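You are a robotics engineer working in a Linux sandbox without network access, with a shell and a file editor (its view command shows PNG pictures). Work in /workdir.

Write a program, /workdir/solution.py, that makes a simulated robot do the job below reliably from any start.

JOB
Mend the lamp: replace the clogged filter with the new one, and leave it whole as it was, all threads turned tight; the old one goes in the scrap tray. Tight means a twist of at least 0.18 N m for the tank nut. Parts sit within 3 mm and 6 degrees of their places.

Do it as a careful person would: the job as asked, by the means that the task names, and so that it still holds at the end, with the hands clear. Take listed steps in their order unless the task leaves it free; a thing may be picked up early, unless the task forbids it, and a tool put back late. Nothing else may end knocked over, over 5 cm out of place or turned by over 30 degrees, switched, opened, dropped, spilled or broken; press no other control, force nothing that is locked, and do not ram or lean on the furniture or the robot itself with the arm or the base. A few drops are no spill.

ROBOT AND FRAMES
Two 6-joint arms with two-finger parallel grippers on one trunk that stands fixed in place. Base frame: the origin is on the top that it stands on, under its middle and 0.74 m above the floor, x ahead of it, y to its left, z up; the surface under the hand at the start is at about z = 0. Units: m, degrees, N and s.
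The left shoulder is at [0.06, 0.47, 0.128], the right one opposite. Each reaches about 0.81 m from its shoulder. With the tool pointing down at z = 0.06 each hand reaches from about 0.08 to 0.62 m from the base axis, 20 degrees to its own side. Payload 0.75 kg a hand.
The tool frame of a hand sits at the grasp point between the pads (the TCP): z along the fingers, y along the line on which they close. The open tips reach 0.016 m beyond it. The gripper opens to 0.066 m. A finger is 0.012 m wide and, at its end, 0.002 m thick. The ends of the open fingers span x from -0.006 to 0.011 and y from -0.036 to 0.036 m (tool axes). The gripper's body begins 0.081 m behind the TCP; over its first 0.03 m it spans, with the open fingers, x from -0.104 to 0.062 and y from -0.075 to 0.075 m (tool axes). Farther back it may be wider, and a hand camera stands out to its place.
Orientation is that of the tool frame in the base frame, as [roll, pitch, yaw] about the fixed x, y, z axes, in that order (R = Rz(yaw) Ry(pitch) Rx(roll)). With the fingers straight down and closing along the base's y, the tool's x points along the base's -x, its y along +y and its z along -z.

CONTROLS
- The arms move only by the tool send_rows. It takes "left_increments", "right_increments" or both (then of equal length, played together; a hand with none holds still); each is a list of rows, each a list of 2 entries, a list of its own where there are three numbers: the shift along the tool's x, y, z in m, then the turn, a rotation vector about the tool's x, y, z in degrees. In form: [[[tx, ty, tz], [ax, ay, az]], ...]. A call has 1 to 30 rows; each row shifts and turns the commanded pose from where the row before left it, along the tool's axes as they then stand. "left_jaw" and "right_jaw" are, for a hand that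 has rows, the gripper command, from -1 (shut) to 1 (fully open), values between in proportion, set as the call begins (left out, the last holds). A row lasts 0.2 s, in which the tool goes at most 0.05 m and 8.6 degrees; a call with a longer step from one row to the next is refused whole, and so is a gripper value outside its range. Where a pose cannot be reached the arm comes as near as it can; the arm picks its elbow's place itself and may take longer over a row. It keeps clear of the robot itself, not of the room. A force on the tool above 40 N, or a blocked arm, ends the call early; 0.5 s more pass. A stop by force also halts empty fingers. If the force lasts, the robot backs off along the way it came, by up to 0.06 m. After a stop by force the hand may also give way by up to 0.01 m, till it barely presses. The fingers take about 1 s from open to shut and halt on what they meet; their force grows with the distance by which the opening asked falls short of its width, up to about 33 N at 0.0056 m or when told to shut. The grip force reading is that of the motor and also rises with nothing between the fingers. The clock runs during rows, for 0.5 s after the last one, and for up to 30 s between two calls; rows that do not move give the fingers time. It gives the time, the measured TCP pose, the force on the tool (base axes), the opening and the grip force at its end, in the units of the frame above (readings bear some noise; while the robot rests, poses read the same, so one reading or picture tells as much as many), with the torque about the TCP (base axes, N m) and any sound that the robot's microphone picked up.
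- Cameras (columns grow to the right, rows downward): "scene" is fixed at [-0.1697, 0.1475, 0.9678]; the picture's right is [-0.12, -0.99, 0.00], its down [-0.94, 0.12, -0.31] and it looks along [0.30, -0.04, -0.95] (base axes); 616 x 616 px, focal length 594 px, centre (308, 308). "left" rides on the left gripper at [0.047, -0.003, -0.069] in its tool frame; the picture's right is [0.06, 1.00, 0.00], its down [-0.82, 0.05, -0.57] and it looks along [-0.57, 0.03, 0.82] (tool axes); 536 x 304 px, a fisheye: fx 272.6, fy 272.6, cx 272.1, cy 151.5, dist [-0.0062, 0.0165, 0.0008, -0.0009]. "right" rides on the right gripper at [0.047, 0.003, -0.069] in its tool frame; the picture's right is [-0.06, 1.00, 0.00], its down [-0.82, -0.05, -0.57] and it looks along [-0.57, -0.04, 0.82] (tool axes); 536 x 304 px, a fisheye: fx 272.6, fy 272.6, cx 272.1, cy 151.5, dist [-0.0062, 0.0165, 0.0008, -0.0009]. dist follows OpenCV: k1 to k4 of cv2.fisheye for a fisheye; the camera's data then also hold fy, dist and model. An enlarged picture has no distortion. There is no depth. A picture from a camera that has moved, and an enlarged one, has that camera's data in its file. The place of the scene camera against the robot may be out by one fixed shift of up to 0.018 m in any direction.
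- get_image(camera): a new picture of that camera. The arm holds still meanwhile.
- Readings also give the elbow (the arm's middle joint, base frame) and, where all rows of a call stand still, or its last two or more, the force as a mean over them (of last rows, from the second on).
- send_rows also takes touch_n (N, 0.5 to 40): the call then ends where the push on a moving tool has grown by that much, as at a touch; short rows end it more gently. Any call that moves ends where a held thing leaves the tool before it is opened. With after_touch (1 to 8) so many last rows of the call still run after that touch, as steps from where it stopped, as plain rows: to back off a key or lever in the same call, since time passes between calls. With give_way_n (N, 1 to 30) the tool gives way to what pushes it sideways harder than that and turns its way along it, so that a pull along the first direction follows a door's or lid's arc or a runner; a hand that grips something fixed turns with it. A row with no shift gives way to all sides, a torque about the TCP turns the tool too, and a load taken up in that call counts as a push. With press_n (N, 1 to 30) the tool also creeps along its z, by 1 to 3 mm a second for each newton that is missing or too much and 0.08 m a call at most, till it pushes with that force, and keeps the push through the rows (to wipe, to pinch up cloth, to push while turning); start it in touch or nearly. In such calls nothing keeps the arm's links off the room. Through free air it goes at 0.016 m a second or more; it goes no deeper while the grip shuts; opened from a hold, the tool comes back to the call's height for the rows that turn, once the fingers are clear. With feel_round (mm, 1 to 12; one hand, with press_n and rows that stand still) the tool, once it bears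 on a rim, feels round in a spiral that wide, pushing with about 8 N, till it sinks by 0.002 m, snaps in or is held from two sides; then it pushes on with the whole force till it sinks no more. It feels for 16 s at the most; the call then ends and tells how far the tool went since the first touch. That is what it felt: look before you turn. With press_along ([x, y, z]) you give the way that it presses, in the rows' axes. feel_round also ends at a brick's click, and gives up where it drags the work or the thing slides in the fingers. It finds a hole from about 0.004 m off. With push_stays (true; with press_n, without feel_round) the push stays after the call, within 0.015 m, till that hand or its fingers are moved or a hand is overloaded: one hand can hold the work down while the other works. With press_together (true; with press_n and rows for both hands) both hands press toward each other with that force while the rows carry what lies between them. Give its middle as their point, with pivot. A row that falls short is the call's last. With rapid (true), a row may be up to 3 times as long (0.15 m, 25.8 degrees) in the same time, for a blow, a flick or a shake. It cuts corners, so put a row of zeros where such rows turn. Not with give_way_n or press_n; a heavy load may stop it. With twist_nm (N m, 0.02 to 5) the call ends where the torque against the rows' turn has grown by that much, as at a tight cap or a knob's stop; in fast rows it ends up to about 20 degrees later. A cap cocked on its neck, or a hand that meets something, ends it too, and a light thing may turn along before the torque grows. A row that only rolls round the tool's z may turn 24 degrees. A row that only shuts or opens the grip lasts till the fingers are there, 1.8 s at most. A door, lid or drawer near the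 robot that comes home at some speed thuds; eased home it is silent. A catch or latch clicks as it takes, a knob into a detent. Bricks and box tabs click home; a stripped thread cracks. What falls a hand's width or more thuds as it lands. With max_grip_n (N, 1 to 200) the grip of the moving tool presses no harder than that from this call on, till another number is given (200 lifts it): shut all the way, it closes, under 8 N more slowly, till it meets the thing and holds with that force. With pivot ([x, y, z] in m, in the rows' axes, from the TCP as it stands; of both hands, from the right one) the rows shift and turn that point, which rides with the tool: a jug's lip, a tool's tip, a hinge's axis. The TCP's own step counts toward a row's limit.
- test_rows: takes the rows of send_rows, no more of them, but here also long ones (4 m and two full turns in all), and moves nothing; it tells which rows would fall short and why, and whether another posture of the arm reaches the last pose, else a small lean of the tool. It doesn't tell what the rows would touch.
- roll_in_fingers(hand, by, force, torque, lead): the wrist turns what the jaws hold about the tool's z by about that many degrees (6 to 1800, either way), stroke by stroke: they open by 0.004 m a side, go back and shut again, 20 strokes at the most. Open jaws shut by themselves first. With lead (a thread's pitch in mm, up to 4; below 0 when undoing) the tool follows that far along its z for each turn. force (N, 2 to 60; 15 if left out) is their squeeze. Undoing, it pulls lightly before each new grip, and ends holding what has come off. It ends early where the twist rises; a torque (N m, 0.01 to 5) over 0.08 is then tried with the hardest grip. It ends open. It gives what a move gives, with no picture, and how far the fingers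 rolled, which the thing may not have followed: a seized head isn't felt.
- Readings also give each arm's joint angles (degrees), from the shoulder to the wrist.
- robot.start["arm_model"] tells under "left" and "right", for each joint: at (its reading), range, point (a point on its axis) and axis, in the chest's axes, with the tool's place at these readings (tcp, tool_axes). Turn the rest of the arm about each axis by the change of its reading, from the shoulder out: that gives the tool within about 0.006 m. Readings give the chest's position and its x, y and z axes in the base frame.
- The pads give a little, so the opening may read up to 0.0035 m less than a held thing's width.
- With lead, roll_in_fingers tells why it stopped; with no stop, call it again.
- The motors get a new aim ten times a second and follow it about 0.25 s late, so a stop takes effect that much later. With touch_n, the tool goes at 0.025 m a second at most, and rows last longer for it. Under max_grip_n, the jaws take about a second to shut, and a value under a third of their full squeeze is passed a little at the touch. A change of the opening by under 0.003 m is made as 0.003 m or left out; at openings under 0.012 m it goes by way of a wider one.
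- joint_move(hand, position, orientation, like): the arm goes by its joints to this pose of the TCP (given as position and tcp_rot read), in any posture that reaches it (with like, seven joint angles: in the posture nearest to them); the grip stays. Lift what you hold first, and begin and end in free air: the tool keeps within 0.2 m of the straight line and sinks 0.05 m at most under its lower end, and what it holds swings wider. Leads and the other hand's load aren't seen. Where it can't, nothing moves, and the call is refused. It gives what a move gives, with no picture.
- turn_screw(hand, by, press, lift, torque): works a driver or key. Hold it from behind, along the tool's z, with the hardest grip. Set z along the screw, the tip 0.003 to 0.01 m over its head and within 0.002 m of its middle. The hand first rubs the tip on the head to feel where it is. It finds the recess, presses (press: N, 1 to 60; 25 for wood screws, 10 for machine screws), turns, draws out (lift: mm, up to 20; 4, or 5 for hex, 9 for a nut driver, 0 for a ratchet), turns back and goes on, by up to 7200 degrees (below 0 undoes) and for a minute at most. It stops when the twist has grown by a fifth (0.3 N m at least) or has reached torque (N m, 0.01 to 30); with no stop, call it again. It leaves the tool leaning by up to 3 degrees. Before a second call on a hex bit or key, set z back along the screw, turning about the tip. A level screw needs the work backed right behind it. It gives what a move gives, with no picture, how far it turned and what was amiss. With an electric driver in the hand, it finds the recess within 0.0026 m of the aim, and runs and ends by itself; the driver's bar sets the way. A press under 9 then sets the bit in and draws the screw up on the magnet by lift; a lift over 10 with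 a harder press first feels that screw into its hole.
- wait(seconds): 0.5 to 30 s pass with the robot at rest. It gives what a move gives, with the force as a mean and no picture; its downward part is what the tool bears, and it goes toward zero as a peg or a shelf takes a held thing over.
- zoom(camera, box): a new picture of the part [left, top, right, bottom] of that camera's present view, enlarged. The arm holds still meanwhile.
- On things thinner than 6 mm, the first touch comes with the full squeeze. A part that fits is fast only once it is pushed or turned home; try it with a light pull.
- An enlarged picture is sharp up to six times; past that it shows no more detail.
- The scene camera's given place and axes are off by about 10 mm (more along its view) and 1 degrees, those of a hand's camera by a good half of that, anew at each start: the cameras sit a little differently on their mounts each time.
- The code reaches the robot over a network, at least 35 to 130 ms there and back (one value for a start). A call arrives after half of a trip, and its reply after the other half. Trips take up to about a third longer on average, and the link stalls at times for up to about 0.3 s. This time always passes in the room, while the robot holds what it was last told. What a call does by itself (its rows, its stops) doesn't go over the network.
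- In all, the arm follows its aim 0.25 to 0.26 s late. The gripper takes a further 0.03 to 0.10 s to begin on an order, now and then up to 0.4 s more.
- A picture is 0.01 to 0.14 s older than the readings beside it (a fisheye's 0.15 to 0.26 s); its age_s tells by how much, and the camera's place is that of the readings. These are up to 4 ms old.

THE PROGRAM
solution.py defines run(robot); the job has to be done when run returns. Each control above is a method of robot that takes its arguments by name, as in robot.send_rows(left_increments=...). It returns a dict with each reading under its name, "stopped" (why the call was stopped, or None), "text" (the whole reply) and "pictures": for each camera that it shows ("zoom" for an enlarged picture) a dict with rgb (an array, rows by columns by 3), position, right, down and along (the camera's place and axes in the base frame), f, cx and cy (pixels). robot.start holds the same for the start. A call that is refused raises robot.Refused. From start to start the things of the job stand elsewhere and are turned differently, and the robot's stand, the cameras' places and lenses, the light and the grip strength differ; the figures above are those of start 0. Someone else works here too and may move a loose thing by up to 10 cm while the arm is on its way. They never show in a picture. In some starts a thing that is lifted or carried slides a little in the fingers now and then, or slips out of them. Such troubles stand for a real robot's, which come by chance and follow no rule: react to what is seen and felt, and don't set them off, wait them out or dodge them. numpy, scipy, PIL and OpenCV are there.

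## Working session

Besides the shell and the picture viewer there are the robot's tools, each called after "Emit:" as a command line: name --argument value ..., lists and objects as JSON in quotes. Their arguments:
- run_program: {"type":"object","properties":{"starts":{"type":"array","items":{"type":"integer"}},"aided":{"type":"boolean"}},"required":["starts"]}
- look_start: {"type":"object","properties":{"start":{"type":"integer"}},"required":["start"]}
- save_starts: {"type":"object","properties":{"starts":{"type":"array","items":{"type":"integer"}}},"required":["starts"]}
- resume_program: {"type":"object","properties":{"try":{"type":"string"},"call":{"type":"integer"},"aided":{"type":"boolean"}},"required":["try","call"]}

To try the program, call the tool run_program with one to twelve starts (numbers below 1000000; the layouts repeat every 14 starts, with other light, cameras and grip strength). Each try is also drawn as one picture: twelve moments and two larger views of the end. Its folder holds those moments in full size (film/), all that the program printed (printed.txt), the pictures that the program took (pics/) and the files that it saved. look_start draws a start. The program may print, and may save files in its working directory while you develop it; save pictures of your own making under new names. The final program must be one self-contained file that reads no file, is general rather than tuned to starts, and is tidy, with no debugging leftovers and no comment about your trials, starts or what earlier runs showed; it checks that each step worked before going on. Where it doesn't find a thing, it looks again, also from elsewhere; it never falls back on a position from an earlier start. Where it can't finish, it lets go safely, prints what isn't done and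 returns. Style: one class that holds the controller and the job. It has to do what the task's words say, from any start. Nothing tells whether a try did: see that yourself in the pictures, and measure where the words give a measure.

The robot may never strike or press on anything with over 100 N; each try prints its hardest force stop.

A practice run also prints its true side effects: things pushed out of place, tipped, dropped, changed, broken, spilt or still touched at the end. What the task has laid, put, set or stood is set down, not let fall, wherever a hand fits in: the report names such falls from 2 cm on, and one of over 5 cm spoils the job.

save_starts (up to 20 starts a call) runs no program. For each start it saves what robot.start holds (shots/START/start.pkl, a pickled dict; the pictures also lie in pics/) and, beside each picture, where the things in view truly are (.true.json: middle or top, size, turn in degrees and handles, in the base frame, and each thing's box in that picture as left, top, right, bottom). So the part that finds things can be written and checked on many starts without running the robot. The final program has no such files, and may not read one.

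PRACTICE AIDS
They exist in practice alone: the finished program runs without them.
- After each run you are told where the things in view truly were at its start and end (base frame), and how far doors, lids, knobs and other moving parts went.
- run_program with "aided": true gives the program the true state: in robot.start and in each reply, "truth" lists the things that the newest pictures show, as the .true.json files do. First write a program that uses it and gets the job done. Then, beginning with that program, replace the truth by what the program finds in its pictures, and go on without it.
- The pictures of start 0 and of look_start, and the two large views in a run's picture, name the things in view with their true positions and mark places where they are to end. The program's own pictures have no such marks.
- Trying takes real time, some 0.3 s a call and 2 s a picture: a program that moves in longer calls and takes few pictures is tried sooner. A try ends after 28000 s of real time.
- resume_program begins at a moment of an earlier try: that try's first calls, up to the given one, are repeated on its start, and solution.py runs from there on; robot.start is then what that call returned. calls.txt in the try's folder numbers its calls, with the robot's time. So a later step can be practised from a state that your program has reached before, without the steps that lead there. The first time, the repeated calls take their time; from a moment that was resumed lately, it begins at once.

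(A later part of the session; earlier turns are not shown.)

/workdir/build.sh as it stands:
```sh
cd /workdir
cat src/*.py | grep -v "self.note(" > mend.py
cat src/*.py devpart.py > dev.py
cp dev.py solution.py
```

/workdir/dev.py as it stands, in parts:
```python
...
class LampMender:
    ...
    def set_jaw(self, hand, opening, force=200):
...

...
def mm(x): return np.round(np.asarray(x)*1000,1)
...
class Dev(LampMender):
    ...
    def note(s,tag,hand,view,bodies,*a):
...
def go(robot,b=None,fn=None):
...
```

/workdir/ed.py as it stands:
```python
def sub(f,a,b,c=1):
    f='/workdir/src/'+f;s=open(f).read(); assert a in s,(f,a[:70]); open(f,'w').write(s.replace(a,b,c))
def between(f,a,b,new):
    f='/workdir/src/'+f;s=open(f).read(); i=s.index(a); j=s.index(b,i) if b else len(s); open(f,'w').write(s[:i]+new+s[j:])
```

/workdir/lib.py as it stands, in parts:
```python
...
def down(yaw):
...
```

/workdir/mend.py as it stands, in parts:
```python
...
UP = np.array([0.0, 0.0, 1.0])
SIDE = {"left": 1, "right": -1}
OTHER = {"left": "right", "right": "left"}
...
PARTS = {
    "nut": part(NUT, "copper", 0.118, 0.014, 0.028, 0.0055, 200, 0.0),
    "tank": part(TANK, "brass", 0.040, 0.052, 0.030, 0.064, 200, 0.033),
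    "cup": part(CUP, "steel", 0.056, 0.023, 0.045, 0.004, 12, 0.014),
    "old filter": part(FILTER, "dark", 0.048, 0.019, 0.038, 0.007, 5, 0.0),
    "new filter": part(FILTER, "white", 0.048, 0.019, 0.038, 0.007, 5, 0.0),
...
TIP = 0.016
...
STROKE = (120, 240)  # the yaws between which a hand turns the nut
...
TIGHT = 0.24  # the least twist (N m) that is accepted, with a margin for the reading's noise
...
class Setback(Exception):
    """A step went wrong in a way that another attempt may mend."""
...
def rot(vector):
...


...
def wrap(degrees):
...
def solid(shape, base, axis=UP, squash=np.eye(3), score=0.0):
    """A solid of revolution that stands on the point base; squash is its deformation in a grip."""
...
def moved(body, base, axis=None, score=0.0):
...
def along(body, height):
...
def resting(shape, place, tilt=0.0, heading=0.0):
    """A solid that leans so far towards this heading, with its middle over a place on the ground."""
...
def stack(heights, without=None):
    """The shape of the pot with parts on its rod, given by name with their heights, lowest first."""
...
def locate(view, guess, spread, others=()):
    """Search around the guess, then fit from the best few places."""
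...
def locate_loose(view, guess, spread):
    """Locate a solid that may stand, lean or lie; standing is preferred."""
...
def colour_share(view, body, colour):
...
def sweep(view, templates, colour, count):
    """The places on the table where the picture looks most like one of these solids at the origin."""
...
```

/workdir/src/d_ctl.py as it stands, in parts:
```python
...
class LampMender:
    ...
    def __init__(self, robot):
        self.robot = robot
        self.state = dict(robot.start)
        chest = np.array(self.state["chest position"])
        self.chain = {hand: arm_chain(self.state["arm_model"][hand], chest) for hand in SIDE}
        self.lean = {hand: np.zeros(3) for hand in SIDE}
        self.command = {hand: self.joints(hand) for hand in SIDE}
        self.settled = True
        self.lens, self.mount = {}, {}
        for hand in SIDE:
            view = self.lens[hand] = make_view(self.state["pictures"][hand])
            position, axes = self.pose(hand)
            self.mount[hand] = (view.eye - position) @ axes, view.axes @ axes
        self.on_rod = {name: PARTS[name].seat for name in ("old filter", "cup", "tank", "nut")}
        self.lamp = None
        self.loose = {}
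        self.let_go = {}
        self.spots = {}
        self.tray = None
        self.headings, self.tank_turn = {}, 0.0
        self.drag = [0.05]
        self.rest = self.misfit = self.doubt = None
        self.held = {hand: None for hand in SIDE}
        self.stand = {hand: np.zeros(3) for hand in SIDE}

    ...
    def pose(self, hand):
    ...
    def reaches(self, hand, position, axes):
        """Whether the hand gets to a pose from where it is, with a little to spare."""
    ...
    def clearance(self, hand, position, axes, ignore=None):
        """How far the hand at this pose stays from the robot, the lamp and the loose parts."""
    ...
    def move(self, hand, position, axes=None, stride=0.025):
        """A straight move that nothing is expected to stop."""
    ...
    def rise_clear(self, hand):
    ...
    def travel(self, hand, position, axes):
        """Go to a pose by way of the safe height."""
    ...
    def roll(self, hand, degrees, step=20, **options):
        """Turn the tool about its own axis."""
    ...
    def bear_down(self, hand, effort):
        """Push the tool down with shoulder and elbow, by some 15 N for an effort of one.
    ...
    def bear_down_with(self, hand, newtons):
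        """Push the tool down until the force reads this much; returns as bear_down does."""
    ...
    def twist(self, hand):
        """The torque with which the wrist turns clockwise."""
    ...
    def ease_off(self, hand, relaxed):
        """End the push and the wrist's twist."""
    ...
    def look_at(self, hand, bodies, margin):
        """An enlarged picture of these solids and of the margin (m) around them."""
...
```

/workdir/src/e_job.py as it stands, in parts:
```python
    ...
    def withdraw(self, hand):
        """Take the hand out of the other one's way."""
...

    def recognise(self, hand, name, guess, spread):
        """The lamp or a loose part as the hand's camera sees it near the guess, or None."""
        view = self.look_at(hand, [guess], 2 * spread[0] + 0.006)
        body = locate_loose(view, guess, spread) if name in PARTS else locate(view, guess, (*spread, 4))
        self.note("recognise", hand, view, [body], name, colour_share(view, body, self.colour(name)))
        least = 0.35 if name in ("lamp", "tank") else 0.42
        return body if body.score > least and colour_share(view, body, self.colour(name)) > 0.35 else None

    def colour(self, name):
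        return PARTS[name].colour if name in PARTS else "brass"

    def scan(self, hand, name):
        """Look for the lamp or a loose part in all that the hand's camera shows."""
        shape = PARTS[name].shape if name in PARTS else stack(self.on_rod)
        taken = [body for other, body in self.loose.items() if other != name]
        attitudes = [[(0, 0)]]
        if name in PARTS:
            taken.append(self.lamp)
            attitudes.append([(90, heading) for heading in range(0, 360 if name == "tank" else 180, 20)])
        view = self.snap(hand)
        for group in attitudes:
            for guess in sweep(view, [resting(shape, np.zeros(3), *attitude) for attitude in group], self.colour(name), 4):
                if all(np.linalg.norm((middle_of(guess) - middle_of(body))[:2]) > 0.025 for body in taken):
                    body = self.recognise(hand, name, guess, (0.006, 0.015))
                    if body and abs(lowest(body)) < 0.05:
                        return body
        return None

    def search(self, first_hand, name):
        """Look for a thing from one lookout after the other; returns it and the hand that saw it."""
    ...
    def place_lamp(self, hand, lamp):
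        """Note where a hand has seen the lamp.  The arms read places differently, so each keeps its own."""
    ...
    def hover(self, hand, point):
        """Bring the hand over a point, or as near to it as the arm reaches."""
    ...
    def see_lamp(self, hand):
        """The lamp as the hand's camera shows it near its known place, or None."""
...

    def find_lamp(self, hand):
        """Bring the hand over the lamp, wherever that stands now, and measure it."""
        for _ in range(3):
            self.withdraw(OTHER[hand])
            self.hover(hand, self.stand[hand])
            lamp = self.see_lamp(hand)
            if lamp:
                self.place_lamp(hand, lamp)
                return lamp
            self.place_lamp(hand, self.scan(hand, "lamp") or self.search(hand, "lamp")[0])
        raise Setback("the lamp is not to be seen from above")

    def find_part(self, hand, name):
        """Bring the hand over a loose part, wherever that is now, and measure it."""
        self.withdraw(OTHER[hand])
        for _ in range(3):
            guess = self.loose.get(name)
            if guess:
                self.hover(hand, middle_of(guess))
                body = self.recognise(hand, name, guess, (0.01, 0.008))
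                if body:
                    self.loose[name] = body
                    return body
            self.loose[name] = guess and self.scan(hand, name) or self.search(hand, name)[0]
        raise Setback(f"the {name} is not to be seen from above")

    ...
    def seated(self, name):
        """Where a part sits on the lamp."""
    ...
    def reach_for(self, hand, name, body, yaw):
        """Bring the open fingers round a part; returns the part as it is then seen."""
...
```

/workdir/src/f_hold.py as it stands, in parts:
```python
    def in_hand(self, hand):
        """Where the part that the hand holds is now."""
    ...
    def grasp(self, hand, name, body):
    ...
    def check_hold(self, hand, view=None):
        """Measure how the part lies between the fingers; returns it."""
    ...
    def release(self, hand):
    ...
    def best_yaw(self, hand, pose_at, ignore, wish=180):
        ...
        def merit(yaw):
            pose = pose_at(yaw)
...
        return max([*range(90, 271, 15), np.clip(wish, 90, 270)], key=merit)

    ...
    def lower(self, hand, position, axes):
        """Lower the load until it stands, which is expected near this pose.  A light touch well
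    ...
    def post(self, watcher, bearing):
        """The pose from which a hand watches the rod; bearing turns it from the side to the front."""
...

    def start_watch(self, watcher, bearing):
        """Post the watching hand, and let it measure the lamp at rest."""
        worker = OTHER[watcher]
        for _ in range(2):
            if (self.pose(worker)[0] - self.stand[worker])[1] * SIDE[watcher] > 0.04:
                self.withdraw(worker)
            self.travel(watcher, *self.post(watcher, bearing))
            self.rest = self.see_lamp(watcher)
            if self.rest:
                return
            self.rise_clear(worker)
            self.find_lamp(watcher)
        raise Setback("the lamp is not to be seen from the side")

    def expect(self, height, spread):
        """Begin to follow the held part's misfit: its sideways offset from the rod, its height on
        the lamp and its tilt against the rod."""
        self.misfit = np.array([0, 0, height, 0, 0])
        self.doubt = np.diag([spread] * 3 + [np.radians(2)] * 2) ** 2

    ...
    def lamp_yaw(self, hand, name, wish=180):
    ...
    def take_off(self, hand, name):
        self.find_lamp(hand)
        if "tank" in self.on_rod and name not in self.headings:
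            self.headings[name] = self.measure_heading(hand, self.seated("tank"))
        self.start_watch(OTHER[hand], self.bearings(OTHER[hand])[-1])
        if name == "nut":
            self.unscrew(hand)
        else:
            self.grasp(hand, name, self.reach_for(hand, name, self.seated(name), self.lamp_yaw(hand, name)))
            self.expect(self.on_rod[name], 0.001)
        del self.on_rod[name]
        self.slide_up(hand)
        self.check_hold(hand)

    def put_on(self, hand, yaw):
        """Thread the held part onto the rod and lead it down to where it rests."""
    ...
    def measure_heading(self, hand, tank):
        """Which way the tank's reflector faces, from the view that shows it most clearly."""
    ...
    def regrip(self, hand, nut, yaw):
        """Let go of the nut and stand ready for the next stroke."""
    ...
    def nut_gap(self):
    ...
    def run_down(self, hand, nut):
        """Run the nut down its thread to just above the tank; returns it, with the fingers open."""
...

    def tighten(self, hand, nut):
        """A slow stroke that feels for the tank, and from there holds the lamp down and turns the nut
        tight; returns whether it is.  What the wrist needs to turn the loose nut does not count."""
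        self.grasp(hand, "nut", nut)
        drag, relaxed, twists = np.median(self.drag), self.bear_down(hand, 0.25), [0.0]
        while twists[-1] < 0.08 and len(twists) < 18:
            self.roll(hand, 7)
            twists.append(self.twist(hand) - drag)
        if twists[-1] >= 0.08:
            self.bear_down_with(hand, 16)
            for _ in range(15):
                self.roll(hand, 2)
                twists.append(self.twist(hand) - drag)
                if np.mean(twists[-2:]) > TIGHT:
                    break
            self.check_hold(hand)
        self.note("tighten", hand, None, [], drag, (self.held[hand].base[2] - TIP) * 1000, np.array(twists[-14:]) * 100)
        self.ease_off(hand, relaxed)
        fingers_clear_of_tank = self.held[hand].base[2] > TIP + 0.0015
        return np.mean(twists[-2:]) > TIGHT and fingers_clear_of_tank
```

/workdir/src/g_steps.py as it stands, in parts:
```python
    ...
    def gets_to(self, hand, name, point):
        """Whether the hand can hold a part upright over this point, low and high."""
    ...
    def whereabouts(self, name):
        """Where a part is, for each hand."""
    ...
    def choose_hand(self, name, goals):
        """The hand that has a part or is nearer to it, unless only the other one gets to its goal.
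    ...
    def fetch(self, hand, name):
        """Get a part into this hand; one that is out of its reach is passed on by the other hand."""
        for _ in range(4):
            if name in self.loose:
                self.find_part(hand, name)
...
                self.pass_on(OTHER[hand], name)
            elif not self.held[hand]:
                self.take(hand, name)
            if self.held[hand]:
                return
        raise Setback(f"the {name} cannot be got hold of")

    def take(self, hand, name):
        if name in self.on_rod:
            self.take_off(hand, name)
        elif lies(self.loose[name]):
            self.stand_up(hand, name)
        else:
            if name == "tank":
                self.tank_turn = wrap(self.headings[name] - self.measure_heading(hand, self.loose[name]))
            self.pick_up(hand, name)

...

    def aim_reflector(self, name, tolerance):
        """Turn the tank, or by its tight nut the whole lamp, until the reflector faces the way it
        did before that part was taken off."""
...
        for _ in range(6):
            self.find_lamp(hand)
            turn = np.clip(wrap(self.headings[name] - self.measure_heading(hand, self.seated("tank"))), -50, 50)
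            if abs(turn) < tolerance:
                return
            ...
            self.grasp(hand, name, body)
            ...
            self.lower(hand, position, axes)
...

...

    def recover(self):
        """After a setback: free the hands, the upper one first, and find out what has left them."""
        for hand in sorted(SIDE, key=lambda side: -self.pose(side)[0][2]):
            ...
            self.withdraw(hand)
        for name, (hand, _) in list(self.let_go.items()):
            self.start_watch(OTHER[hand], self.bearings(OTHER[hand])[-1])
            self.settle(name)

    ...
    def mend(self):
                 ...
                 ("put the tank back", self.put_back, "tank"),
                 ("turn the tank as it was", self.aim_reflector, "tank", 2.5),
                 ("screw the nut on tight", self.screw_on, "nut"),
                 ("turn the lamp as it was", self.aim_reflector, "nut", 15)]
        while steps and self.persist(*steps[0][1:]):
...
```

View /workdir/m1.png

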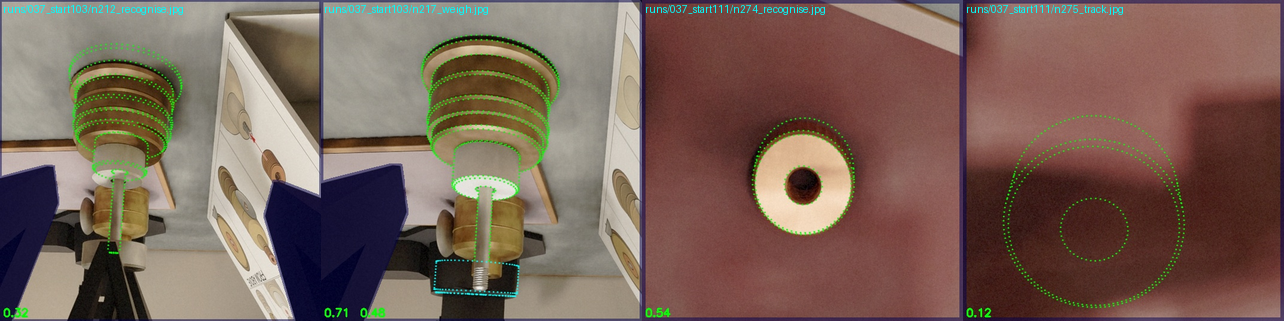

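```bash
cd /workdir && cat > e1.py <<'EOF'
from ed import *
sub('d_ctl.py','self.headings, self.tank_turn = {}, 0.0','self.as_found, self.tank_turn = {}, 0.0')
between('e_job.py','    def recognise(','    def colour','''    def recognise(self, hand, name, guess, spread):
        """The lamp or a loose part as the hand's camera sees it near the guess, or None."""
        view = self.look_at(hand, [guess], 2 * spread[0] + 0.006)
        if name in PARTS:
            body = locate_loose(view, guess, spread)
        else:
            body = locate(view, guess, (*spread, 4))
            body = max(body, locate(view, moved(guess, body.base), (*spread, 4)), key=lambda found: found.score)
        self.note("recognise", hand, view, [body], name, colour_share(view, body, self.colour(name)))
        least = 0.35 if name in ("lamp", "tank") else 0.42
        return body if body.score > least and colour_share(view, body, self.colour(name)) > 0.35 else None

''')
sub('e_job.py','''            for guess in sweep(view, [resting(shape, np.zeros(3), *attitude) for attitude in group], self.colour(name), 4):
''','''            templates = [resting(shape, np.zeros(3), *attitude) for attitude in group]
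            for guess in sweep(view, templates, self.colour(name), 4):
''')
between('e_job.py','    def find_lamp(','    def find_part','''    def find_lamp(self, hand):
        """Bring the hand over the lamp, wherever that stands now, and measure it."""
        known = self.stand[hand]
        for _ in range(3):
            self.withdraw(OTHER[hand])
            self.hover(hand, self.stand[hand])
            lamp = self.see_lamp(hand)
            if lamp:
                self.place_lamp(hand, lamp)
                if np.linalg.norm(self.stand[hand] - known) > 0.025:
                    self.as_found.clear()  # someone has given the lamp a new place
                return lamp
            self.place_lamp(hand, self.scan(hand, "lamp") or self.search(hand, "lamp")[0])
        raise Setback("the lamp is not to be seen from above")

''')
sub('e_job.py','''        self.withdraw(OTHER[hand])
        for _ in range(3):
            guess = self.loose.get(name)
''','''        for _ in range(3):
            self.withdraw(OTHER[hand])
            guess = self.loose.get(name)
''')
between('f_hold.py','    def start_watch(','    def expect','''    def start_watch(self, watcher, bearing):
        """Post the watching hand, and let it measure the lamp at rest."""
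        worker = OTHER[watcher]
        if (self.pose(worker)[0] - self.stand[worker])[1] * SIDE[watcher] > 0.04:
            self.withdraw(worker)
        self.travel(watcher, *self.post(watcher, bearing))
        self.rest = self.see_lamp(watcher) or self.scan(watcher, "lamp")
        if not self.rest or np.linalg.norm(self.rest.base - self.stand[watcher]) > 0.06:
            raise Setback("the lamp is not to be seen from the side")

''')
sub('f_hold.py','''        if "tank" in self.on_rod and name not in self.headings:
            self.headings[name] = self.measure_heading(hand, self.seated("tank"))
''','''        if "tank" in self.on_rod and name not in self.as_found:
            heading = self.measure_heading(hand, self.seated("tank"))
            self.as_found[name] = SimpleNamespace(hand=hand, base=self.stand[hand], heading=heading)
''')
sub('f_hold.py','''            return min(self.clearance(hand, *pose, ignore), 0.02) - abs(yaw - wish) * 2e-5 - (not self.reaches(hand, *pose))
''','''            room = min(self.clearance(hand, *pose, ignore), 0.02) if self.reaches(hand, *pose) else -1
            return room - abs(yaw - wish) * 2e-5
''')
between('f_hold.py','    def tighten(','','''    def tighten(self, hand, nut, snug):
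        """A slow stroke that feels for the tank, unless the nut is snug on it already, and from there
        holds the lamp down and turns the nut tight; returns whether it is.  What the wrist needs to
        turn the loose nut does not count."""
        self.grasp(hand, "nut", nut)
        drag, relaxed, twists = np.median(self.drag), self.bear_down(hand, 0.25), [0.0]
        while not snug and len(twists) < 18:
            self.roll(hand, 7)
            twists.append(self.twist(hand) - drag)
            snug = twists[-1] > 0.08
        if snug:
            self.bear_down_with(hand, 16)
            for _ in range(15):
                self.roll(hand, 2)
                twists.append(self.twist(hand) - drag)
                if np.mean(twists[-2:]) > TIGHT:
                    break
            self.check_hold(hand)
        self.note("tighten", hand, None, [], drag, (self.held[hand].base[2] - TIP) * 1000, np.array(twists[-14:]) * 100)
        self.ease_off(hand, relaxed)
        fingers_clear_of_tank = self.held[hand].base[2] > TIP + 0.0015
        return np.mean(twists[-2:]) > TIGHT and fingers_clear_of_tank

''')
sub('g_steps.py','''            if name == "tank":
                self.tank_turn = wrap(self.headings[name] - self.measure_heading(hand, self.loose[name]))
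''','''            if name == "tank" and name in self.as_found:
                self.tank_turn = wrap(self.as_found[name].heading - self.measure_heading(hand, self.loose[name]))
''')
sub('g_steps.py','''            if self.held[OTHER[hand]] or not (self.held[hand] or self.gets_to(hand, name, self.whereabouts(name)[hand])):
''','''            in_reach = self.held[hand] or self.gets_to(hand, name, self.whereabouts(name)[hand])
            if self.held[OTHER[hand]] or not in_reach:
''')
between('g_steps.py','    def aim_reflector(','    def recover','''    def adjust(self, hand, name, shift, turn):
        """Lift the tank, or by its tight nut the whole lamp, a little, shift and turn it, and set it down."""
        turn = np.clip(turn, -50, 50)
        body = self.reach_for(hand, name, self.seated(name), self.lamp_yaw(hand, name) - turn / 2)
        self.grasp(hand, name, body)
        (position, axes), spin = self.pose(hand), rot(UP * np.radians(turn))
        self.move(hand, position + 0.006 * UP, axes, 0.003)
        position, axes = body.base + shift + spin @ (position - body.base), spin @ axes
        self.move(hand, position + 0.006 * UP, axes, 0.006)
        self.lower(hand, position, axes)
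        self.release(hand)
        self.rise_clear(hand)

    def align(self, name):
        """Bring the tank, or by its nut the whole lamp, to where it was before that part came off."""
        for _ in range(4):
            found = self.as_found.get(name)
            if found:
                self.find_lamp(found.hand)
            if name not in self.as_found:
                return
            shift = (found.base - self.stand[found.hand]) * (name == "nut")
            turn = wrap(found.heading - self.measure_heading(found.hand, self.seated("tank")))
            self.note("align", found.hand, None, [], shift * 1000, turn)
            if np.linalg.norm(shift) < 0.002 and abs(turn) < 2.5:
                return
            self.adjust(found.hand, name, shift, turn)
        if np.linalg.norm(shift) > 0.01 or abs(turn) > 5:
            raise Setback("the lamp does not stay as it is put")

    def screw_on(self, name, snug=False):
        hand = self.choose_hand(name, self.stand)
        if name in self.on_rod:
            self.find_lamp(hand)
            nut = self.reach_for(hand, name, self.seated(name), STROKE[1])
        else:
            self.fetch(hand, name)
            self.put_on(hand, STROKE[1])
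            nut, self.on_rod[name] = self.in_hand(hand), self.misfit[2]
            self.place_lamp(hand, solid(stack(self.on_rod), along(nut, -self.misfit[2])))
        if self.nut_gap() > 0.0005 and not snug:
            nut = self.run_down(hand, nut)
        for _ in range(8):
            if self.tighten(hand, nut, snug):
                self.release(hand)
                self.rise_clear(hand)
                return
            nut = self.regrip(hand, nut, STROKE[1])
        raise Setback("the nut is not tight yet")

''')
sub('g_steps.py','''        for name, (hand, _) in list(self.let_go.items()):
''','''        if self.lamp:
            self.find_lamp("right" if self.held["left"] else "left")
        for name, (hand, _) in list(self.let_go.items()):
''')
sub('g_steps.py','free the hands, the upper one first, and find out what has left them.','free the hands, the upper one first, and find the lamp and what has left them.')
sub('g_steps.py','self.aim_reflector, "tank", 2.5','self.align, "tank"')
sub('g_steps.py','''("turn the lamp as it was", self.aim_reflector, "nut", 15)]''','''("stand the lamp as it was", self.align, "nut"),
                 ("make sure that the nut is still tight", self.screw_on, "nut", True)]''')
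EOF
python3 e1.py && sh build.sh && python3 lint.py; grep -m2 -B1 " heading " runs/037_start112/log.txt | cut -c1-200;  grep -m2 -B1 " heading " runs/037_start111/log.txt | cut -c1-200; ls runs/037_start11[12]/*.pkl
```

```text
undefined set()
undefined attrs set()
unused set()
long []
53 n7 recognise r | 0.48 [162.8 -19.1  -0.5] t[ 0. -0.] lamp 0.97
56 n8 heading r | 0.41 [162.  -19.   39.8] t[ 0.4 -0.1] | 0.00 [149.3  14.6  71. ] t[-20.6  53.5] 111.06 0.36
--
315 n66 recognise r | 0.44 [156.9 -23.1  -0.7] t[-0.1 -0.1] lamp 0.98
318 n67 heading r | 0.44 [156.  -23.3  39.8] t[ 0.4 -0.1] | 0.00 [138.    7.7  71.1] t[-29.1  49.4] 120.5 0.33
53 n7 recognise r | 0.44 [96.1 71.3  4.3] t[0.  0.1] lamp 0.97
54 n8 heading r | 0.51 [95.8 71.4 44.5] t[0.3 0.1] | 0.00 [59.9 72.6 75.8] t[-57.3   1.8] 178.2 0.39
--
389 n90 recognise l | 0.51 [101.2  51.5   0.3] t[ 0.3 -0. ] lamp 0.98
392 n91 heading l | 0.57 [101.1  50.9  40.1] t[ 0.3 -0. ] | 0.00 [65.3 51.5 71.4] t[-57.3   1. ] 179.04 0.5
runs/037_start111/snap_1251_on_tight.pkl
runs/037_start111/snap_1259_s_it_was.pkl
runs/037_start111/snap_380__nut_off.pkl
runs/037_start111/snap_38_the_lamp.pkl
runs/037_start111/snap_437_tank_off.pkl
runs/037_start111/snap_46_w_filter.pkl
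runs/037_start111/snap_505__cup_off.pkl
runs/037_start111/snap_585_rap_tray.pkl
runs/037_start111/snap_675_ilter_on.pkl
runs/037_start111/snap_749_cup_back.pkl
runs/037_start111/snap_845_ank_back.pkl
runs/037_start111/snap_853_s_it_was.pkl
runs/037_start111/snap_861_recover.pkl
runs/037_start112/snap_1087_on_tight.pkl
runs/037_start112/snap_1095_s_it_was.pkl
runs/037_start112/snap_306__nut_off.pkl
runs/037_start112/snap_366_tank_off.pkl
runs/037_start112/snap_38_the_lamp.pkl
runs/037_start112/snap_426__cup_off.pkl
runs/037_start112/snap_46_w_filter.pkl
runs/037_start112/snap_506_rap_tray.pkl
runs/037_start112/snap_592_ilter_on.pkl
runs/037_start112/snap_662_cup_back.pkl
runs/037_start112/snap_740_ank_back.pkl
runs/037_start112/snap_773_s_it_was.pkl
```

```bash
cd /workdir && cat > e1.py <<'EOF'
from ed import *
between('e_job.py','    def see_lamp(','    def find_lamp','''    def see_lamp(self, hand):
        """The lamp as the hand's camera shows it near its known place, or None.  A part that has
        left the fingers may or may not be on it."""
        for heights in [self.on_rod] + [{**self.on_rod, name: PARTS[name].seat} for name in self.let_go]:
            lamp = self.recognise(hand, "lamp", solid(stack(heights), self.stand[hand]), (0.012, 0.008))
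            if lamp:
                return lamp
        return None

''')
EOF
python3 e1.py && sh build.sh && python3 lint.py; cat > t_main.py <<'EOF'

class Faulty(Dev):
    def __init__(s,robot):
        super().__init__(robot); s.done=set()
        s.rng=np.random.default_rng(int(abs(robot.start['left_position'][0])*1e4))
    def fault(s,hand,phase,p):
        load=s.held[hand]
        if load and (load.name,phase) not in s.done:
            s.done.add((load.name,phase))
            if s.rng.random()<p:
                print(s.n,'FAULT Setback injected',load.name,phase,mm(s.in_hand(hand).base))
                s.set_jaw(hand,load.width+0.012);s.set_jaw(hand,0.01)
    def steer(s,hand,height,play=0.0005):
        up=height>s.misfit[2]+0.01
        super().steer(hand,height,play)
        if up: s.fault(hand,'up',0.6)
    def check_hold(s,hand,view=None):
        f=sys._getframe(1).f_code.co_name
        if f=='pick_up': s.fault(hand,'pick',0.4)
        if f=='set_down': s.fault(hand,'down',0.4)
        return super().check_hold(hand,view)
def run(robot):
    go(robot,Faulty(robot))
EOF
cat dev.py t_main.py > solution.py
```

```text
undefined set()
undefined attrs set()
unused set()
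long []
```

Emit:
run_program --starts '[114,115,116,117,118,119,125,126]' --aided true

```text
start 114: the program ran to its end; ended at 1669 s after 1501 calls; force stops 0; side effects: none; picture: runs/038_start114/film.png
truly, at the start (base frame, m): carbide pot middle [0.171, 0.02, 0.064], turned -95.0 degrees; filter middle [0.085, 0.22, 0.021], turned -28.0 degrees; water tank middle [0.166, 0.02, 0.079], turned -95.0 degrees; tank nut middle [0.171, 0.02, 0.125], turned -95.0 degrees; scrap tray top [0.301, 0.19, 0.004], turned -79.0 degrees; carbide lamp leaflet middle [0.429, -0.184, 0.133], turned -92.0 degrees; scrap tray middle [0.301, 0.19, 0.011], turned -79.0 degrees; carbide lamp parts board middle [0.046, -0.203, 0.005], turned -86.0 degrees; carbide lamp parts board middle [0.066, 0.231, 0.005], turned -70.0 degrees
truly, at the end (base frame, m): carbide pot middle [0.17, 0.02, 0.064], turned -98.0 degrees; filter middle [0.17, 0.02, 0.059], turned 37.0 degrees; water tank middle [0.165, 0.02, 0.079], turned -97.0 degrees; tank nut middle [0.17, 0.02, 0.125], turned 34.0 degrees; clogged filter middle [0.297, 0.183, 0.015], turned -159.0 degrees; scrap tray top [0.301, 0.19, 0.004], turned -79.0 degrees; carbide lamp parts board middle [0.066, 0.231, 0.005], turned -70.0 degrees; carbide lamp parts board middle [0.046, -0.203, 0.005], turned -86.0 degrees; scrap tray middle [0.301, 0.19, 0.011], turned -79.0 degrees; carbide lamp leaflet middle [0.429, -0.184, 0.133], turned -92.0 degrees
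324 FAULT Setback injected nut down [ -35.9 -240.5   34.2]
Setback: the nut slipped out of the fingers.
454 FAULT Setback injected cup up [166.4  10.6  71.8]
Setback: the cup slipped out of the fingers.
565 FAULT Setback injected old filter up [175.9  19.6  62.2]
Setback: the old filter slipped out of the fingers.
667 FAULT Setback injected new filter pick [ 95.2 229.2  33.9]
Setback: the new filter slipped out of the fingers.
Setback: the cup is not where it was.
816 FAULT Setback injected cup pick [  65.3 -267.5   35.4]
Setback: the cup slipped out of the fingers.
930 FAULT Setback injected tank pick [ 103.2 -194.2   34.4]
Setback: the tank slipped out of the fingers.
The lamp is mended.

start 115: the program ran to its end; ended at 1512 s after 1371 calls; force stops 0; side effects: none; picture: runs/038_start115/film.png
truly, at the start (base frame, m): carbide pot middle [0.136, 0.006, 0.064], turned -82.0 degrees; filter middle [0.092, 0.194, 0.021], turned -60.0 degrees; water tank middle [0.131, 0.005, 0.079], turned -82.0 degrees; tank nut middle [0.136, 0.006, 0.125], turned -82.0 degrees; scrap tray top [0.319, 0.258, 0.004], turned -82.0 degrees; scrap tray middle [0.319, 0.258, 0.011], turned -82.0 degrees; carbide lamp parts board middle [0.101, 0.226, 0.005], turned -98.0 degrees; carbide lamp leaflet middle [0.424, -0.09, 0.133], turned -83.0 degrees
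truly, at the end (base frame, m): carbide pot middle [0.136, 0.004, 0.064], turned -82.0 degrees; filter middle [0.136, 0.005, 0.059], turned -73.0 degrees; water tank middle [0.131, 0.004, 0.079], turned -84.0 degrees; tank nut middle [0.136, 0.004, 0.125], turned -65.0 degrees; clogged filter middle [0.314, 0.254, 0.015], turned -64.0 degrees; scrap tray top [0.319, 0.258, 0.004], turned -82.0 degrees; carbide lamp parts board middle [0.101, 0.226, 0.005], turned -98.0 degrees; carbide lamp parts board middle [0.095, -0.187, 0.005], turned -85.0 degrees; scrap tray middle [0.319, 0.258, 0.011], turned -82.0 degrees; carbide lamp leaflet middle [0.424, -0.09, 0.133], turned -83.0 degrees
410 FAULT Setback injected cup up [127.7   6.4  72. ]
Setback: the cup slipped out of the fingers.
524 FAULT Setback injected old filter up [130.4   4.7  64. ]
Setback: the old filter slipped out of the fingers.
600 FAULT Setback injected old filter down [316.1 252.6  28.9]
Setback: the old filter slipped out of the fingers.
668 FAULT Setback injected new filter pick [ 88.9 196.3  34.7]
Setback: the new filter slipped out of the fingers.
The lamp is mended.

start 116: the program ran to its end; ended at 1633 s after 1337 calls; force stops 0; side effects: none; picture: runs/038_start116/film.png
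truly, at the start (base frame, m): carbide pot middle [0.169, 0.006, 0.064], turned -22.0 degrees; filter middle [0.053, 0.131, 0.018], turned 35.0 degrees; water tank middle [0.167, 0.001, 0.079], turned -22.0 degrees; tank nut middle [0.169, 0.006, 0.125], turned -22.0 degrees; scrap tray top [0.32, 0.18, 0.004], turned -104.0 degrees; carbide lamp leaflet middle [0.369, -0.144, 0.133], turned -93.0 degrees; scrap tray middle [0.32, 0.18, 0.011], turned -104.0 degrees; carbide lamp parts board middle [0.085, 0.25, 0.005], turned -90.0 degrees; carbide lamp parts board middle [0.092, -0.25, 0.005], turned -91.0 degrees
truly, at the end (base frame, m): carbide pot middle [0.169, 0.004, 0.064], turned -26.0 degrees; water tank middle [0.168, -0.001, 0.079], turned -25.0 degrees; tank nut middle [0.169, 0.004, 0.125], turned -2.0 degrees; clogged filter middle [0.313, 0.179, 0.015], turned 18.0 degrees; scrap tray top [0.32, 0.18, 0.004], turned -104.0 degrees; carbide lamp parts board middle [0.085, 0.25, 0.005], turned -90.0 degrees; carbide lamp parts board middle [0.092, -0.25, 0.005], turned -91.0 degrees; carbide lamp leaflet middle [0.369, -0.144, 0.133], turned -93.0 degrees; scrap tray middle [0.32, 0.18, 0.011], turned -104.0 degrees
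357 FAULT Setback injected tank up [174.   -0.9  55.9]
383 FAULT Setback injected tank down [ 155.9 -282.8   35.4]
Setback: the tank slipped out of the fingers.
522 FAULT Setback injected old filter up [168.6   5.7  65.1]
Setback: the old filter slipped out of the fingers.
592 FAULT Setback injected old filter down [317.  176.9  29.7]
Setback: the old filter slipped out of the fingers.
768 FAULT Setback injected cup pick [  23.6 -272.6   34.5]
Setback: the cup slipped out of the fingers.
983 FAULT Setback injected nut pick [  71.4 -243.9   35.2]
Setback: the nut slipped out of the fingers.
The lamp is mended.

start 117: the program ran to its end; ended at 2020 s after 1758 calls; force stops 0; side effects: none; picture: runs/038_start117/film.png
truly, at the start (base frame, m): carbide pot middle [0.156, -0.057, 0.064], turned -87.0 degrees; filter middle [0.013, 0.145, 0.021], turned 134.0 degrees; water tank middle [0.151, -0.057, 0.079], turned -87.0 degrees; tank nut middle [0.156, -0.057, 0.125], turned -87.0 degrees; scrap tray top [0.246, 0.193, 0.004], turned -89.0 degrees; carbide lamp leaflet middle [0.328, -0.187, 0.133], turned -88.0 degrees; scrap tray middle [0.246, 0.193, 0.011], turned -89.0 degrees; carbide lamp parts board middle [0.06, -0.242, 0.005], turned -86.0 degrees; carbide lamp parts board middle [0.017, 0.2, 0.005], turned -86.0 degrees
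truly, at the end (base frame, m): carbide pot middle [0.157, -0.062, 0.064], turned -88.0 degrees; filter middle [0.157, -0.062, 0.059], turned 89.0 degrees; filter cup middle [0.157, -0.062, 0.064], turned -93.0 degrees; water tank middle [0.151, -0.062, 0.079], turned -88.0 degrees; tank nut middle [0.157, -0.062, 0.125], turned 166.0 degrees; clogged filter middle [0.248, 0.191, 0.015], turned -72.0 degrees; scrap tray top [0.246, 0.193, 0.004], turned -89.0 degrees; carbide lamp parts board middle [0.06, -0.242, 0.005], turned -86.0 degrees; carbide lamp parts board middle [0.017, 0.2, 0.005], turned -86.0 degrees; carbide lamp leaflet middle [0.328, -0.187, 0.133], turned -88.0 degrees; scrap tray middle [0.246, 0.193, 0.011], turned -89.0 degrees
337 FAULT Setback injected nut up [158.5 -70.1 146.3]
Setback: the nut slipped out of the fingers.
644 FAULT Setback injected nut down [  23.1 -221.4   33. ]
Setback: the nut slipped out of the fingers.
743 FAULT Setback injected tank down [  -4.8 -199.9   34.7]
Setback: the tank slipped out of the fingers.
920 FAULT Setback injected old filter down [139.5  56.5  24.2]
Setback: the old filter slipped out of the fingers.
998 FAULT Setback injected new filter down [108.4  60.2  17.8]
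Setback: the new filter slipped out of the fingers.
1112 FAULT Setback injected cup pick [ -17.3 -195.5   32.4]
Setback: the cup slipped out of the fingers.
Setback: the tank slipped out of the fingers.
The lamp is mended.

start 118: the program ran to its end; ended at 1634 s after 1028 calls; force stops 0; side effects: none; picture: runs/038_start118/film.png
truly, at the start (base frame, m): carbide pot middle [0.199, -0.015, 0.064], turned -84.0 degrees; filter middle [0.079, 0.167, 0.021], turned 167.0 degrees; water tank middle [0.194, -0.016, 0.079], turned -84.0 degrees; tank nut middle [0.199, -0.015, 0.125], turned -84.0 degrees; scrap tray top [0.285, 0.246, 0.004], turned -96.0 degrees; carbide lamp leaflet middle [0.404, -0.136, 0.133], turned -97.0 degrees; scrap tray middle [0.285, 0.246, 0.011], turned -96.0 degrees; carbide lamp parts board middle [0.1, -0.213, 0.005], turned -102.0 degrees; carbide lamp parts board middle [0.064, 0.215, 0.005], turned -100.0 degrees
truly, at the end (base frame, m): carbide pot middle [0.197, -0.016, 0.064], turned -81.0 degrees; filter middle [0.079, 0.167, 0.021], turned 167.0 degrees; filter cup middle [0.1, -0.146, 0.018], turned -169.0 degrees; water tank middle [0.107, -0.268, 0.049], turned -172.0 degrees; tank nut middle [0.02, -0.2, 0.017], turned 9.0 degrees; clogged filter middle [0.283, 0.242, 0.015], turned -177.0 degrees; scrap tray top [0.285, 0.246, 0.004], turned -96.0 degrees; carbide lamp parts board middle [0.1, -0.213, 0.005], turned -102.0 degrees; carbide lamp parts board middle [0.064, 0.215, 0.005], turned -100.0 degrees; carbide lamp leaflet middle [0.404, -0.136, 0.133], turned -97.0 degrees; scrap tray middle [0.285, 0.246, 0.011], turned -96.0 degrees
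323 FAULT Setback injected nut down [  21.3 -252.8   34.8]
Setback: the nut slipped out of the fingers.
359 FAULT Setback injected nut pick [  21.1 -254.4   33.5]
Setback: the nut slipped out of the fingers.
436 FAULT Setback injected tank up [202.7 -26.3  53. ]
462 FAULT Setback injected tank down [ 155.4 -201.8   35. ]
Setback: the tank slipped out of the fingers.
Setback: the cup does not stand where it was put.
Setback: the cup is not where it was.
628 FAULT Setback injected cup pick [  48.2 -268.    32.8]
Setback: the cup slipped out of the fingers.
Setback: the old filter does not stand where it was put.
Setback: the old filter is not to be seen from above.
Setback: the old filter is not to be seen from above.
Setback: the old filter is not to be seen from above.
Setback: the old filter is not to be seen from above.
Setback: the old filter is not to be seen from above.
Not done: lay the clogged filter in the scrap tray; put the new filter on; put the cup back; put the tank back; turn the tank as it was; screw the nut on tight;

start 119: the program ran to its end; ended at 991 s after 771 calls; force stops 0; side effects: none; picture: runs/038_start119/film.png
truly, at the start (base frame, m): carbide pot middle [0.189, -0.047, 0.064], turned -95.0 degrees; filter middle [0.038, 0.173, 0.021], turned -8.0 degrees; water tank middle [0.183, -0.047, 0.079], turned -95.0 degrees; tank nut middle [0.189, -0.047, 0.125], turned -95.0 degrees; scrap tray top [0.314, 0.174, 0.004], turned -81.0 degrees; carbide lamp leaflet middle [0.437, -0.142, 0.133], turned -85.0 degrees; scrap tray middle [0.314, 0.174, 0.011], turned -81.0 degrees; carbide lamp parts board middle [0.136, -0.229, 0.005], turned -85.0 degrees; carbide lamp parts board middle [0.065, 0.231, 0.005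], turned -110.0 degrees
truly, at the end (base frame, m): carbide pot middle [0.186, -0.048, 0.064], turned -94.0 degrees; filter middle [0.113, 0.063, 0.011], turned -14.0 degrees; filter cup middle [0.066, -0.176, 0.018], turned -12.0 degrees; water tank middle [0.155, -0.283, 0.049], turned -3.0 degrees; tank nut middle [0.113, -0.2, 0.017], turned -17.0 degrees; clogged filter middle [0.315, 0.179, 0.015], turned 5.0 degrees; scrap tray top [0.314, 0.174, 0.004], turned -81.0 degrees; carbide lamp parts board middle [0.065, 0.233, 0.005], turned -110.0 degrees; carbide lamp parts board middle [0.136, -0.229, 0.005], turned -85.0 degrees; scrap tray middle [0.314, 0.174, 0.011], turned -81.0 degrees; carbide lamp leaflet middle [0.437, -0.142, 0.133], turned -85.0 degrees
388 FAULT Setback injected cup up [187.7 -48.6  72.4]
Setback: the cup slipped out of the fingers.
505 FAULT Setback injected old filter up [188.4 -49.   69.1]
Setback: the old filter slipped out of the fingers.
610 FAULT Setback injected new filter pick [ 38.1 177.7  37.8]
Setback: the new filter slipped out of the fingers.
Setback: the new filter does not go down the rod.
Setback: the left hand cannot reach [ 0.2 -0.1  0.2].
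Setback: the left hand cannot reach [ 0.2 -0.1  0.2].
Setback: the left hand cannot reach [ 0.2 -0.1  0.2].
Setback: the left hand cannot reach [ 0.2 -0.1  0.2].
Not done: put the new filter on; put the cup back; put the tank back; turn the tank as it was; screw the nut on tight; stand the lamp as it was; make sure that

start 125: the program ran to its end; ended at 2193 s after 1926 calls; force stops 0; side effects: none; picture: runs/038_start125/film.png
truly, at the start (base frame, m): carbide pot middle [0.103, 0.067, 0.064], turned -92.0 degrees; filter middle [0.036, 0.231, 0.021], turned -128.0 degrees; water tank middle [0.098, 0.067, 0.079], turned -92.0 degrees; tank nut middle [0.103, 0.067, 0.125], turned -92.0 degrees; scrap tray top [0.301, 0.179, 0.004], turned -90.0 degrees; scrap tray middle [0.301, 0.179, 0.011], turned -90.0 degrees; carbide lamp leaflet middle [0.408, -0.151, 0.133], turned -85.0 degrees; carbide lamp parts board middle [0.093, 0.249, 0.005], turned -88.0 degrees; carbide lamp parts board middle [0.119, -0.222, 0.005], turned -113.0 degrees
truly, at the end (base frame, m): carbide pot middle [0.104, 0.061, 0.064], turned -94.0 degrees; filter middle [0.104, 0.061, 0.059], turned -29.0 degrees; filter cup middle [0.104, 0.06, 0.064], turned -95.0 degrees; water tank middle [0.098, 0.062, 0.079], turned -95.0 degrees; tank nut middle [0.104, 0.061, 0.125], turned 133.0 degrees; clogged filter middle [0.298, 0.178, 0.015], turned -104.0 degrees; scrap tray top [0.301, 0.179, 0.004], turned -90.0 degrees; carbide lamp parts board middle [0.119, -0.222, 0.005], turned -113.0 degrees; carbide lamp parts board middle [0.093, 0.249, 0.005], turned -88.0 degrees; scrap tray middle [0.301, 0.179, 0.011], turned -90.0 degrees; carbide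 lamp leaflet middle [0.408, -0.151, 0.133], turned -85.0 degrees
385 FAULT Setback injected nut up [ 93.5  69.9 145.7]
Setback: the nut slipped out of the fingers.
551 FAULT Setback injected tank up [100.1  59.7  55. ]
Setback: the tank slipped out of the fingers.
615 FAULT Setback injected tank down [150.6 288.5  32.6]
Setback: the tank slipped out of the fingers.
713 FAULT Setback injected cup down [ 154.6 -265.5   36.9]
Setback: the cup slipped out of the fingers.
746 FAULT Setback injected cup pick [ 153.2 -269.8   34.9]
Setback: the cup slipped out of the fingers.
823 FAULT Setback injected old filter up [100.5  61.3  63.9]
Setback: the old filter slipped out of the fingers.
893 FAULT Setback injected old filter down [301.9 173.3  28.2]
Setback: the old filter slipped out of the fingers.
935 FAULT Setback injected old filter pick [299.2 173.9  28.2]
Setback: the old filter slipped out of the fingers.
Setback: the new filter is not where it was.
1018 FAULT Setback injected new filter pick [ 78.3 304.1  32.6]
Setback: the new filter slipped out of the fingers.
1376 FAULT Setback injected nut pick [  29.8 -219.8   36.1]
Setback: the nut slipped out of the fingers.
Setback: the nut slipped out of the fingers.
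The lamp is mended.

start 126: the program ran to its end; ended at 794 s after 497 calls; force stops 1, the hardest at 47 N; side effects: none; picture: runs/038_start126/film.png
truly, at the start (base frame, m): carbide pot middle [0.166, -0.025, 0.064], turned -160.0 degrees; filter middle [0.009, 0.206, 0.021], turned -47.0 degrees; water tank middle [0.164, -0.02, 0.079], turned -160.0 degrees; tank nut middle [0.166, -0.025, 0.125], turned -160.0 degrees; scrap tray top [0.317, 0.166, 0.004], turned -103.0 degrees; carbide lamp leaflet middle [0.424, -0.16, 0.133], turned -83.0 degrees; scrap tray middle [0.317, 0.166, 0.011], turned -103.0 degrees; carbide lamp parts board middle [0.076, 0.23, 0.005], turned -83.0 degrees; carbide lamp parts board middle [0.134, -0.235, 0.005], turned -99.0 degrees
truly, at the end (base frame, m): carbide pot middle [0.163, -0.027, 0.064], turned -156.0 degrees; filter middle [0.009, 0.206, 0.021], turned -47.0 degrees; water tank middle [0.161, -0.022, 0.079], turned -156.0 degrees; tank nut middle [0.163, -0.027, 0.133], turned -134.0 degrees; scrap tray top [0.317, 0.166, 0.004], turned -103.0 degrees; carbide lamp parts board middle [0.134, -0.235, 0.005], turned -99.0 degrees; carbide lamp parts board middle [0.076, 0.23, 0.005], turned -83.0 degrees; scrap tray middle [0.317, 0.166, 0.011], turned -103.0 degrees; carbide lamp leaflet middle [0.534, -0.15, 0.133], turned -69.0 degrees
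291 FAULT Setback injected nut up [160.6 -20.6 150. ]
Setback: the nut slipped out of the fingers.
Setback: the nut is not to be seen from above.
Setback: the right arm was stopped: stopped in row 3 (right hand): the force on the tool passed its limit at 47 N (the readings are from after the stop); the co
Setback: the nut is not to be seen from above.
Setback: the nut is not to be seen from above.
Setback: the nut is not to be seen from above.
Not done: take the nut off; take the tank off; take the cup off; lay the clogged filter in the scrap tray; put the new filter on; put the cup back; put the tank
```

```bash
cd /workdir; echo == 126; awk '/FAULT/{f=1} f' runs/038_start126/log.txt | grep -v "miss " | cut -c1-190 | head -40
```

```text
== 126
291 FAULT Setback injected nut up [160.6 -20.6 150. ]
Setback: the nut slipped out of the fingers.
293 RECOVER cart 163 -27 64 y-156 t0; watk 161 -22 79 y-156 t0; tant 163 -27 133 y-134 t0; filr 9 206 21 y-47 t0; [('left', array([140.8, 145.3, 139.3])), ('right', array([160.7, -19.1, 172.
302 n60 recognise l | 0.50 [165.8 -23.9  -0. ] t[-0.1 -0.1] lamp 0.98
306 n61 recognise l | 0.53 [165.1 -25.9  -1.7] t[-2.1  0.6] lamp 0.97
307 n62 sits l | 0.54 [165.  -25.9  -1.7] t[-2.   0.5] | 0.39 [161.4 -25.7 122.9] t[-2.   0.4] 124.67 0.88
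315 n63 recognise r | 0.21 [155.2 -39.9  -9.4] t[-0.   0.1] nut 0.81
317 n64 recognise r | 0.48 [386.6  -8.7  19.9] t[21.7  2.9] nut 0.97
320 n65 recognise r | 0.17 [416.  -22.9  15.5] t[ 0.1 -0.1] nut 0.0
322 n66 recognise r | 0.20 [ 260.9 -158.9    7.3] t[-56.6   8.5] nut 0.97
323 n67 recognise r | 0.33 [259.7 104.6  16.2] t[13.6 31.6] nut 0.91
324 n68 recognise r | 0.36 [ 340.2 -119.9   19.9] t[ 15.3 -19.1] nut 0.91
325 n69 recognise r | 0.30 [ 373.  -166.8  -12.2] t[-0.2 -0. ] nut 0.91
326 n70 recognise r | 0.27 [ 232.5 -146.9   -9.2] t[ 9.  56.6] nut 0.98
327 n71 recognise r | 0.47 [ 196.7 -141.6  -15.2] t[ 8.4 56.6] nut 0.76
330 n72 recognise r | 0.34 [ 204.5 -112.8  -30.4] t[ -8.1 -56.5] nut 0.11
332 n73 recognise r | 0.33 [265.9 129.9   0.4] t[26.9 49.9] nut 0.95
333 n74 recognise r | 0.29 [178.5  92.6 -13.6] t[0.  0.1] nut 1.0
334 n75 recognise r | 0.34 [276.7 160.6   3. ] t[-57.2   3.6] nut 0.92
335 n76 recognise r | 0.29 [ 376.7 -164.9   -9.1] t[0.  0.1] nut 0.86
336 n77 recognise r | 0.28 [ 183.5 -125.2   -6.3] t[ -7.  -56.8] nut 1.0
337 n78 recognise r | 0.28 [214.1  31.9   9. ] t[-0.8 56.8] nut 0.73
338 n79 recognise r | 0.16 [ 159.1 -134.6  -23.5] t[0.  0.1] nut 0.72
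339 n80 recognise r | 0.14 [ 206.  -150.4    5.2] t[-0.1  0.1] nut 1.0
343 n81 recognise r | 0.44 [  15.2 -304.6   10.1] t[-56.5   9.2] nut 0.8
Setback: the nut is not to be seen from above.
343 RECOVER cart 163 -27 64 y-156 t0; watk 161 -22 79 y-156 t0; tant 163 -27 133 y-134 t0; filr 9 206 21 y-47 t0; [('left', array([119.3, 241.9, 238.9])), ('right', array([  49.5, -222.2,  2
349 n82 recognise l | 0.50 [166.3 -24.3  -0.2] t[-0.1  0. ] lamp 0.97
356 n83 recognise r | 0.32 [  11.4 -308.2    7.4] t[ -3.7 -57.1] nut 0.65
358 n84 recognise r | 0.57 [ 479.5 -283.9   20.8] t[ -1.3 -57.1] nut 0.65
361 n85 recognise r | 0.36 [ 452.7 -313.5   11.2] t[50.8 26. ] nut 0.89
363 n86 recognise r | 0.45 [ 439.6 -311.6   13.3] t[57.   3.2] nut 0.93
366 n87 recognise r | 0.46 [ 437.7 -309.1   14.8] t[56.9  4.2] nut 0.91
372 n88 recognise r | 0.46 [ 439.5 -309.2   14.7] t[56.8  5.9] nut 0.91
375 TEXT stops so far: 1, the hardest at 47 N; stopped in row 3 (right hand): the force on the tool passed its limit at 47 N (the readings are from after the stop); the commanded pose is now
Setback: the right arm was stopped: stopped in row 3 (right hand): the force on the tool passed its limit at 47 N (the readings are from after the stop); the commanded pose is now the measur
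375 RECOVER cart 163 -27 64 y-156 t0; watk 161 -22 79 y-156 t0; tant 163 -27 133 y-134 t0; filr 9 206 21 y-47 t0; [('left', array([125. , 239.1, 243.4])), ('right', array([ 469.9, -299.5,  1
377 TEXT stops so far: 1, the hardest at 47 N
378 TEXT stops so far: 1, the hardest at 47 N
379 TEXT stops so far: 1, the hardest at 47 N
```

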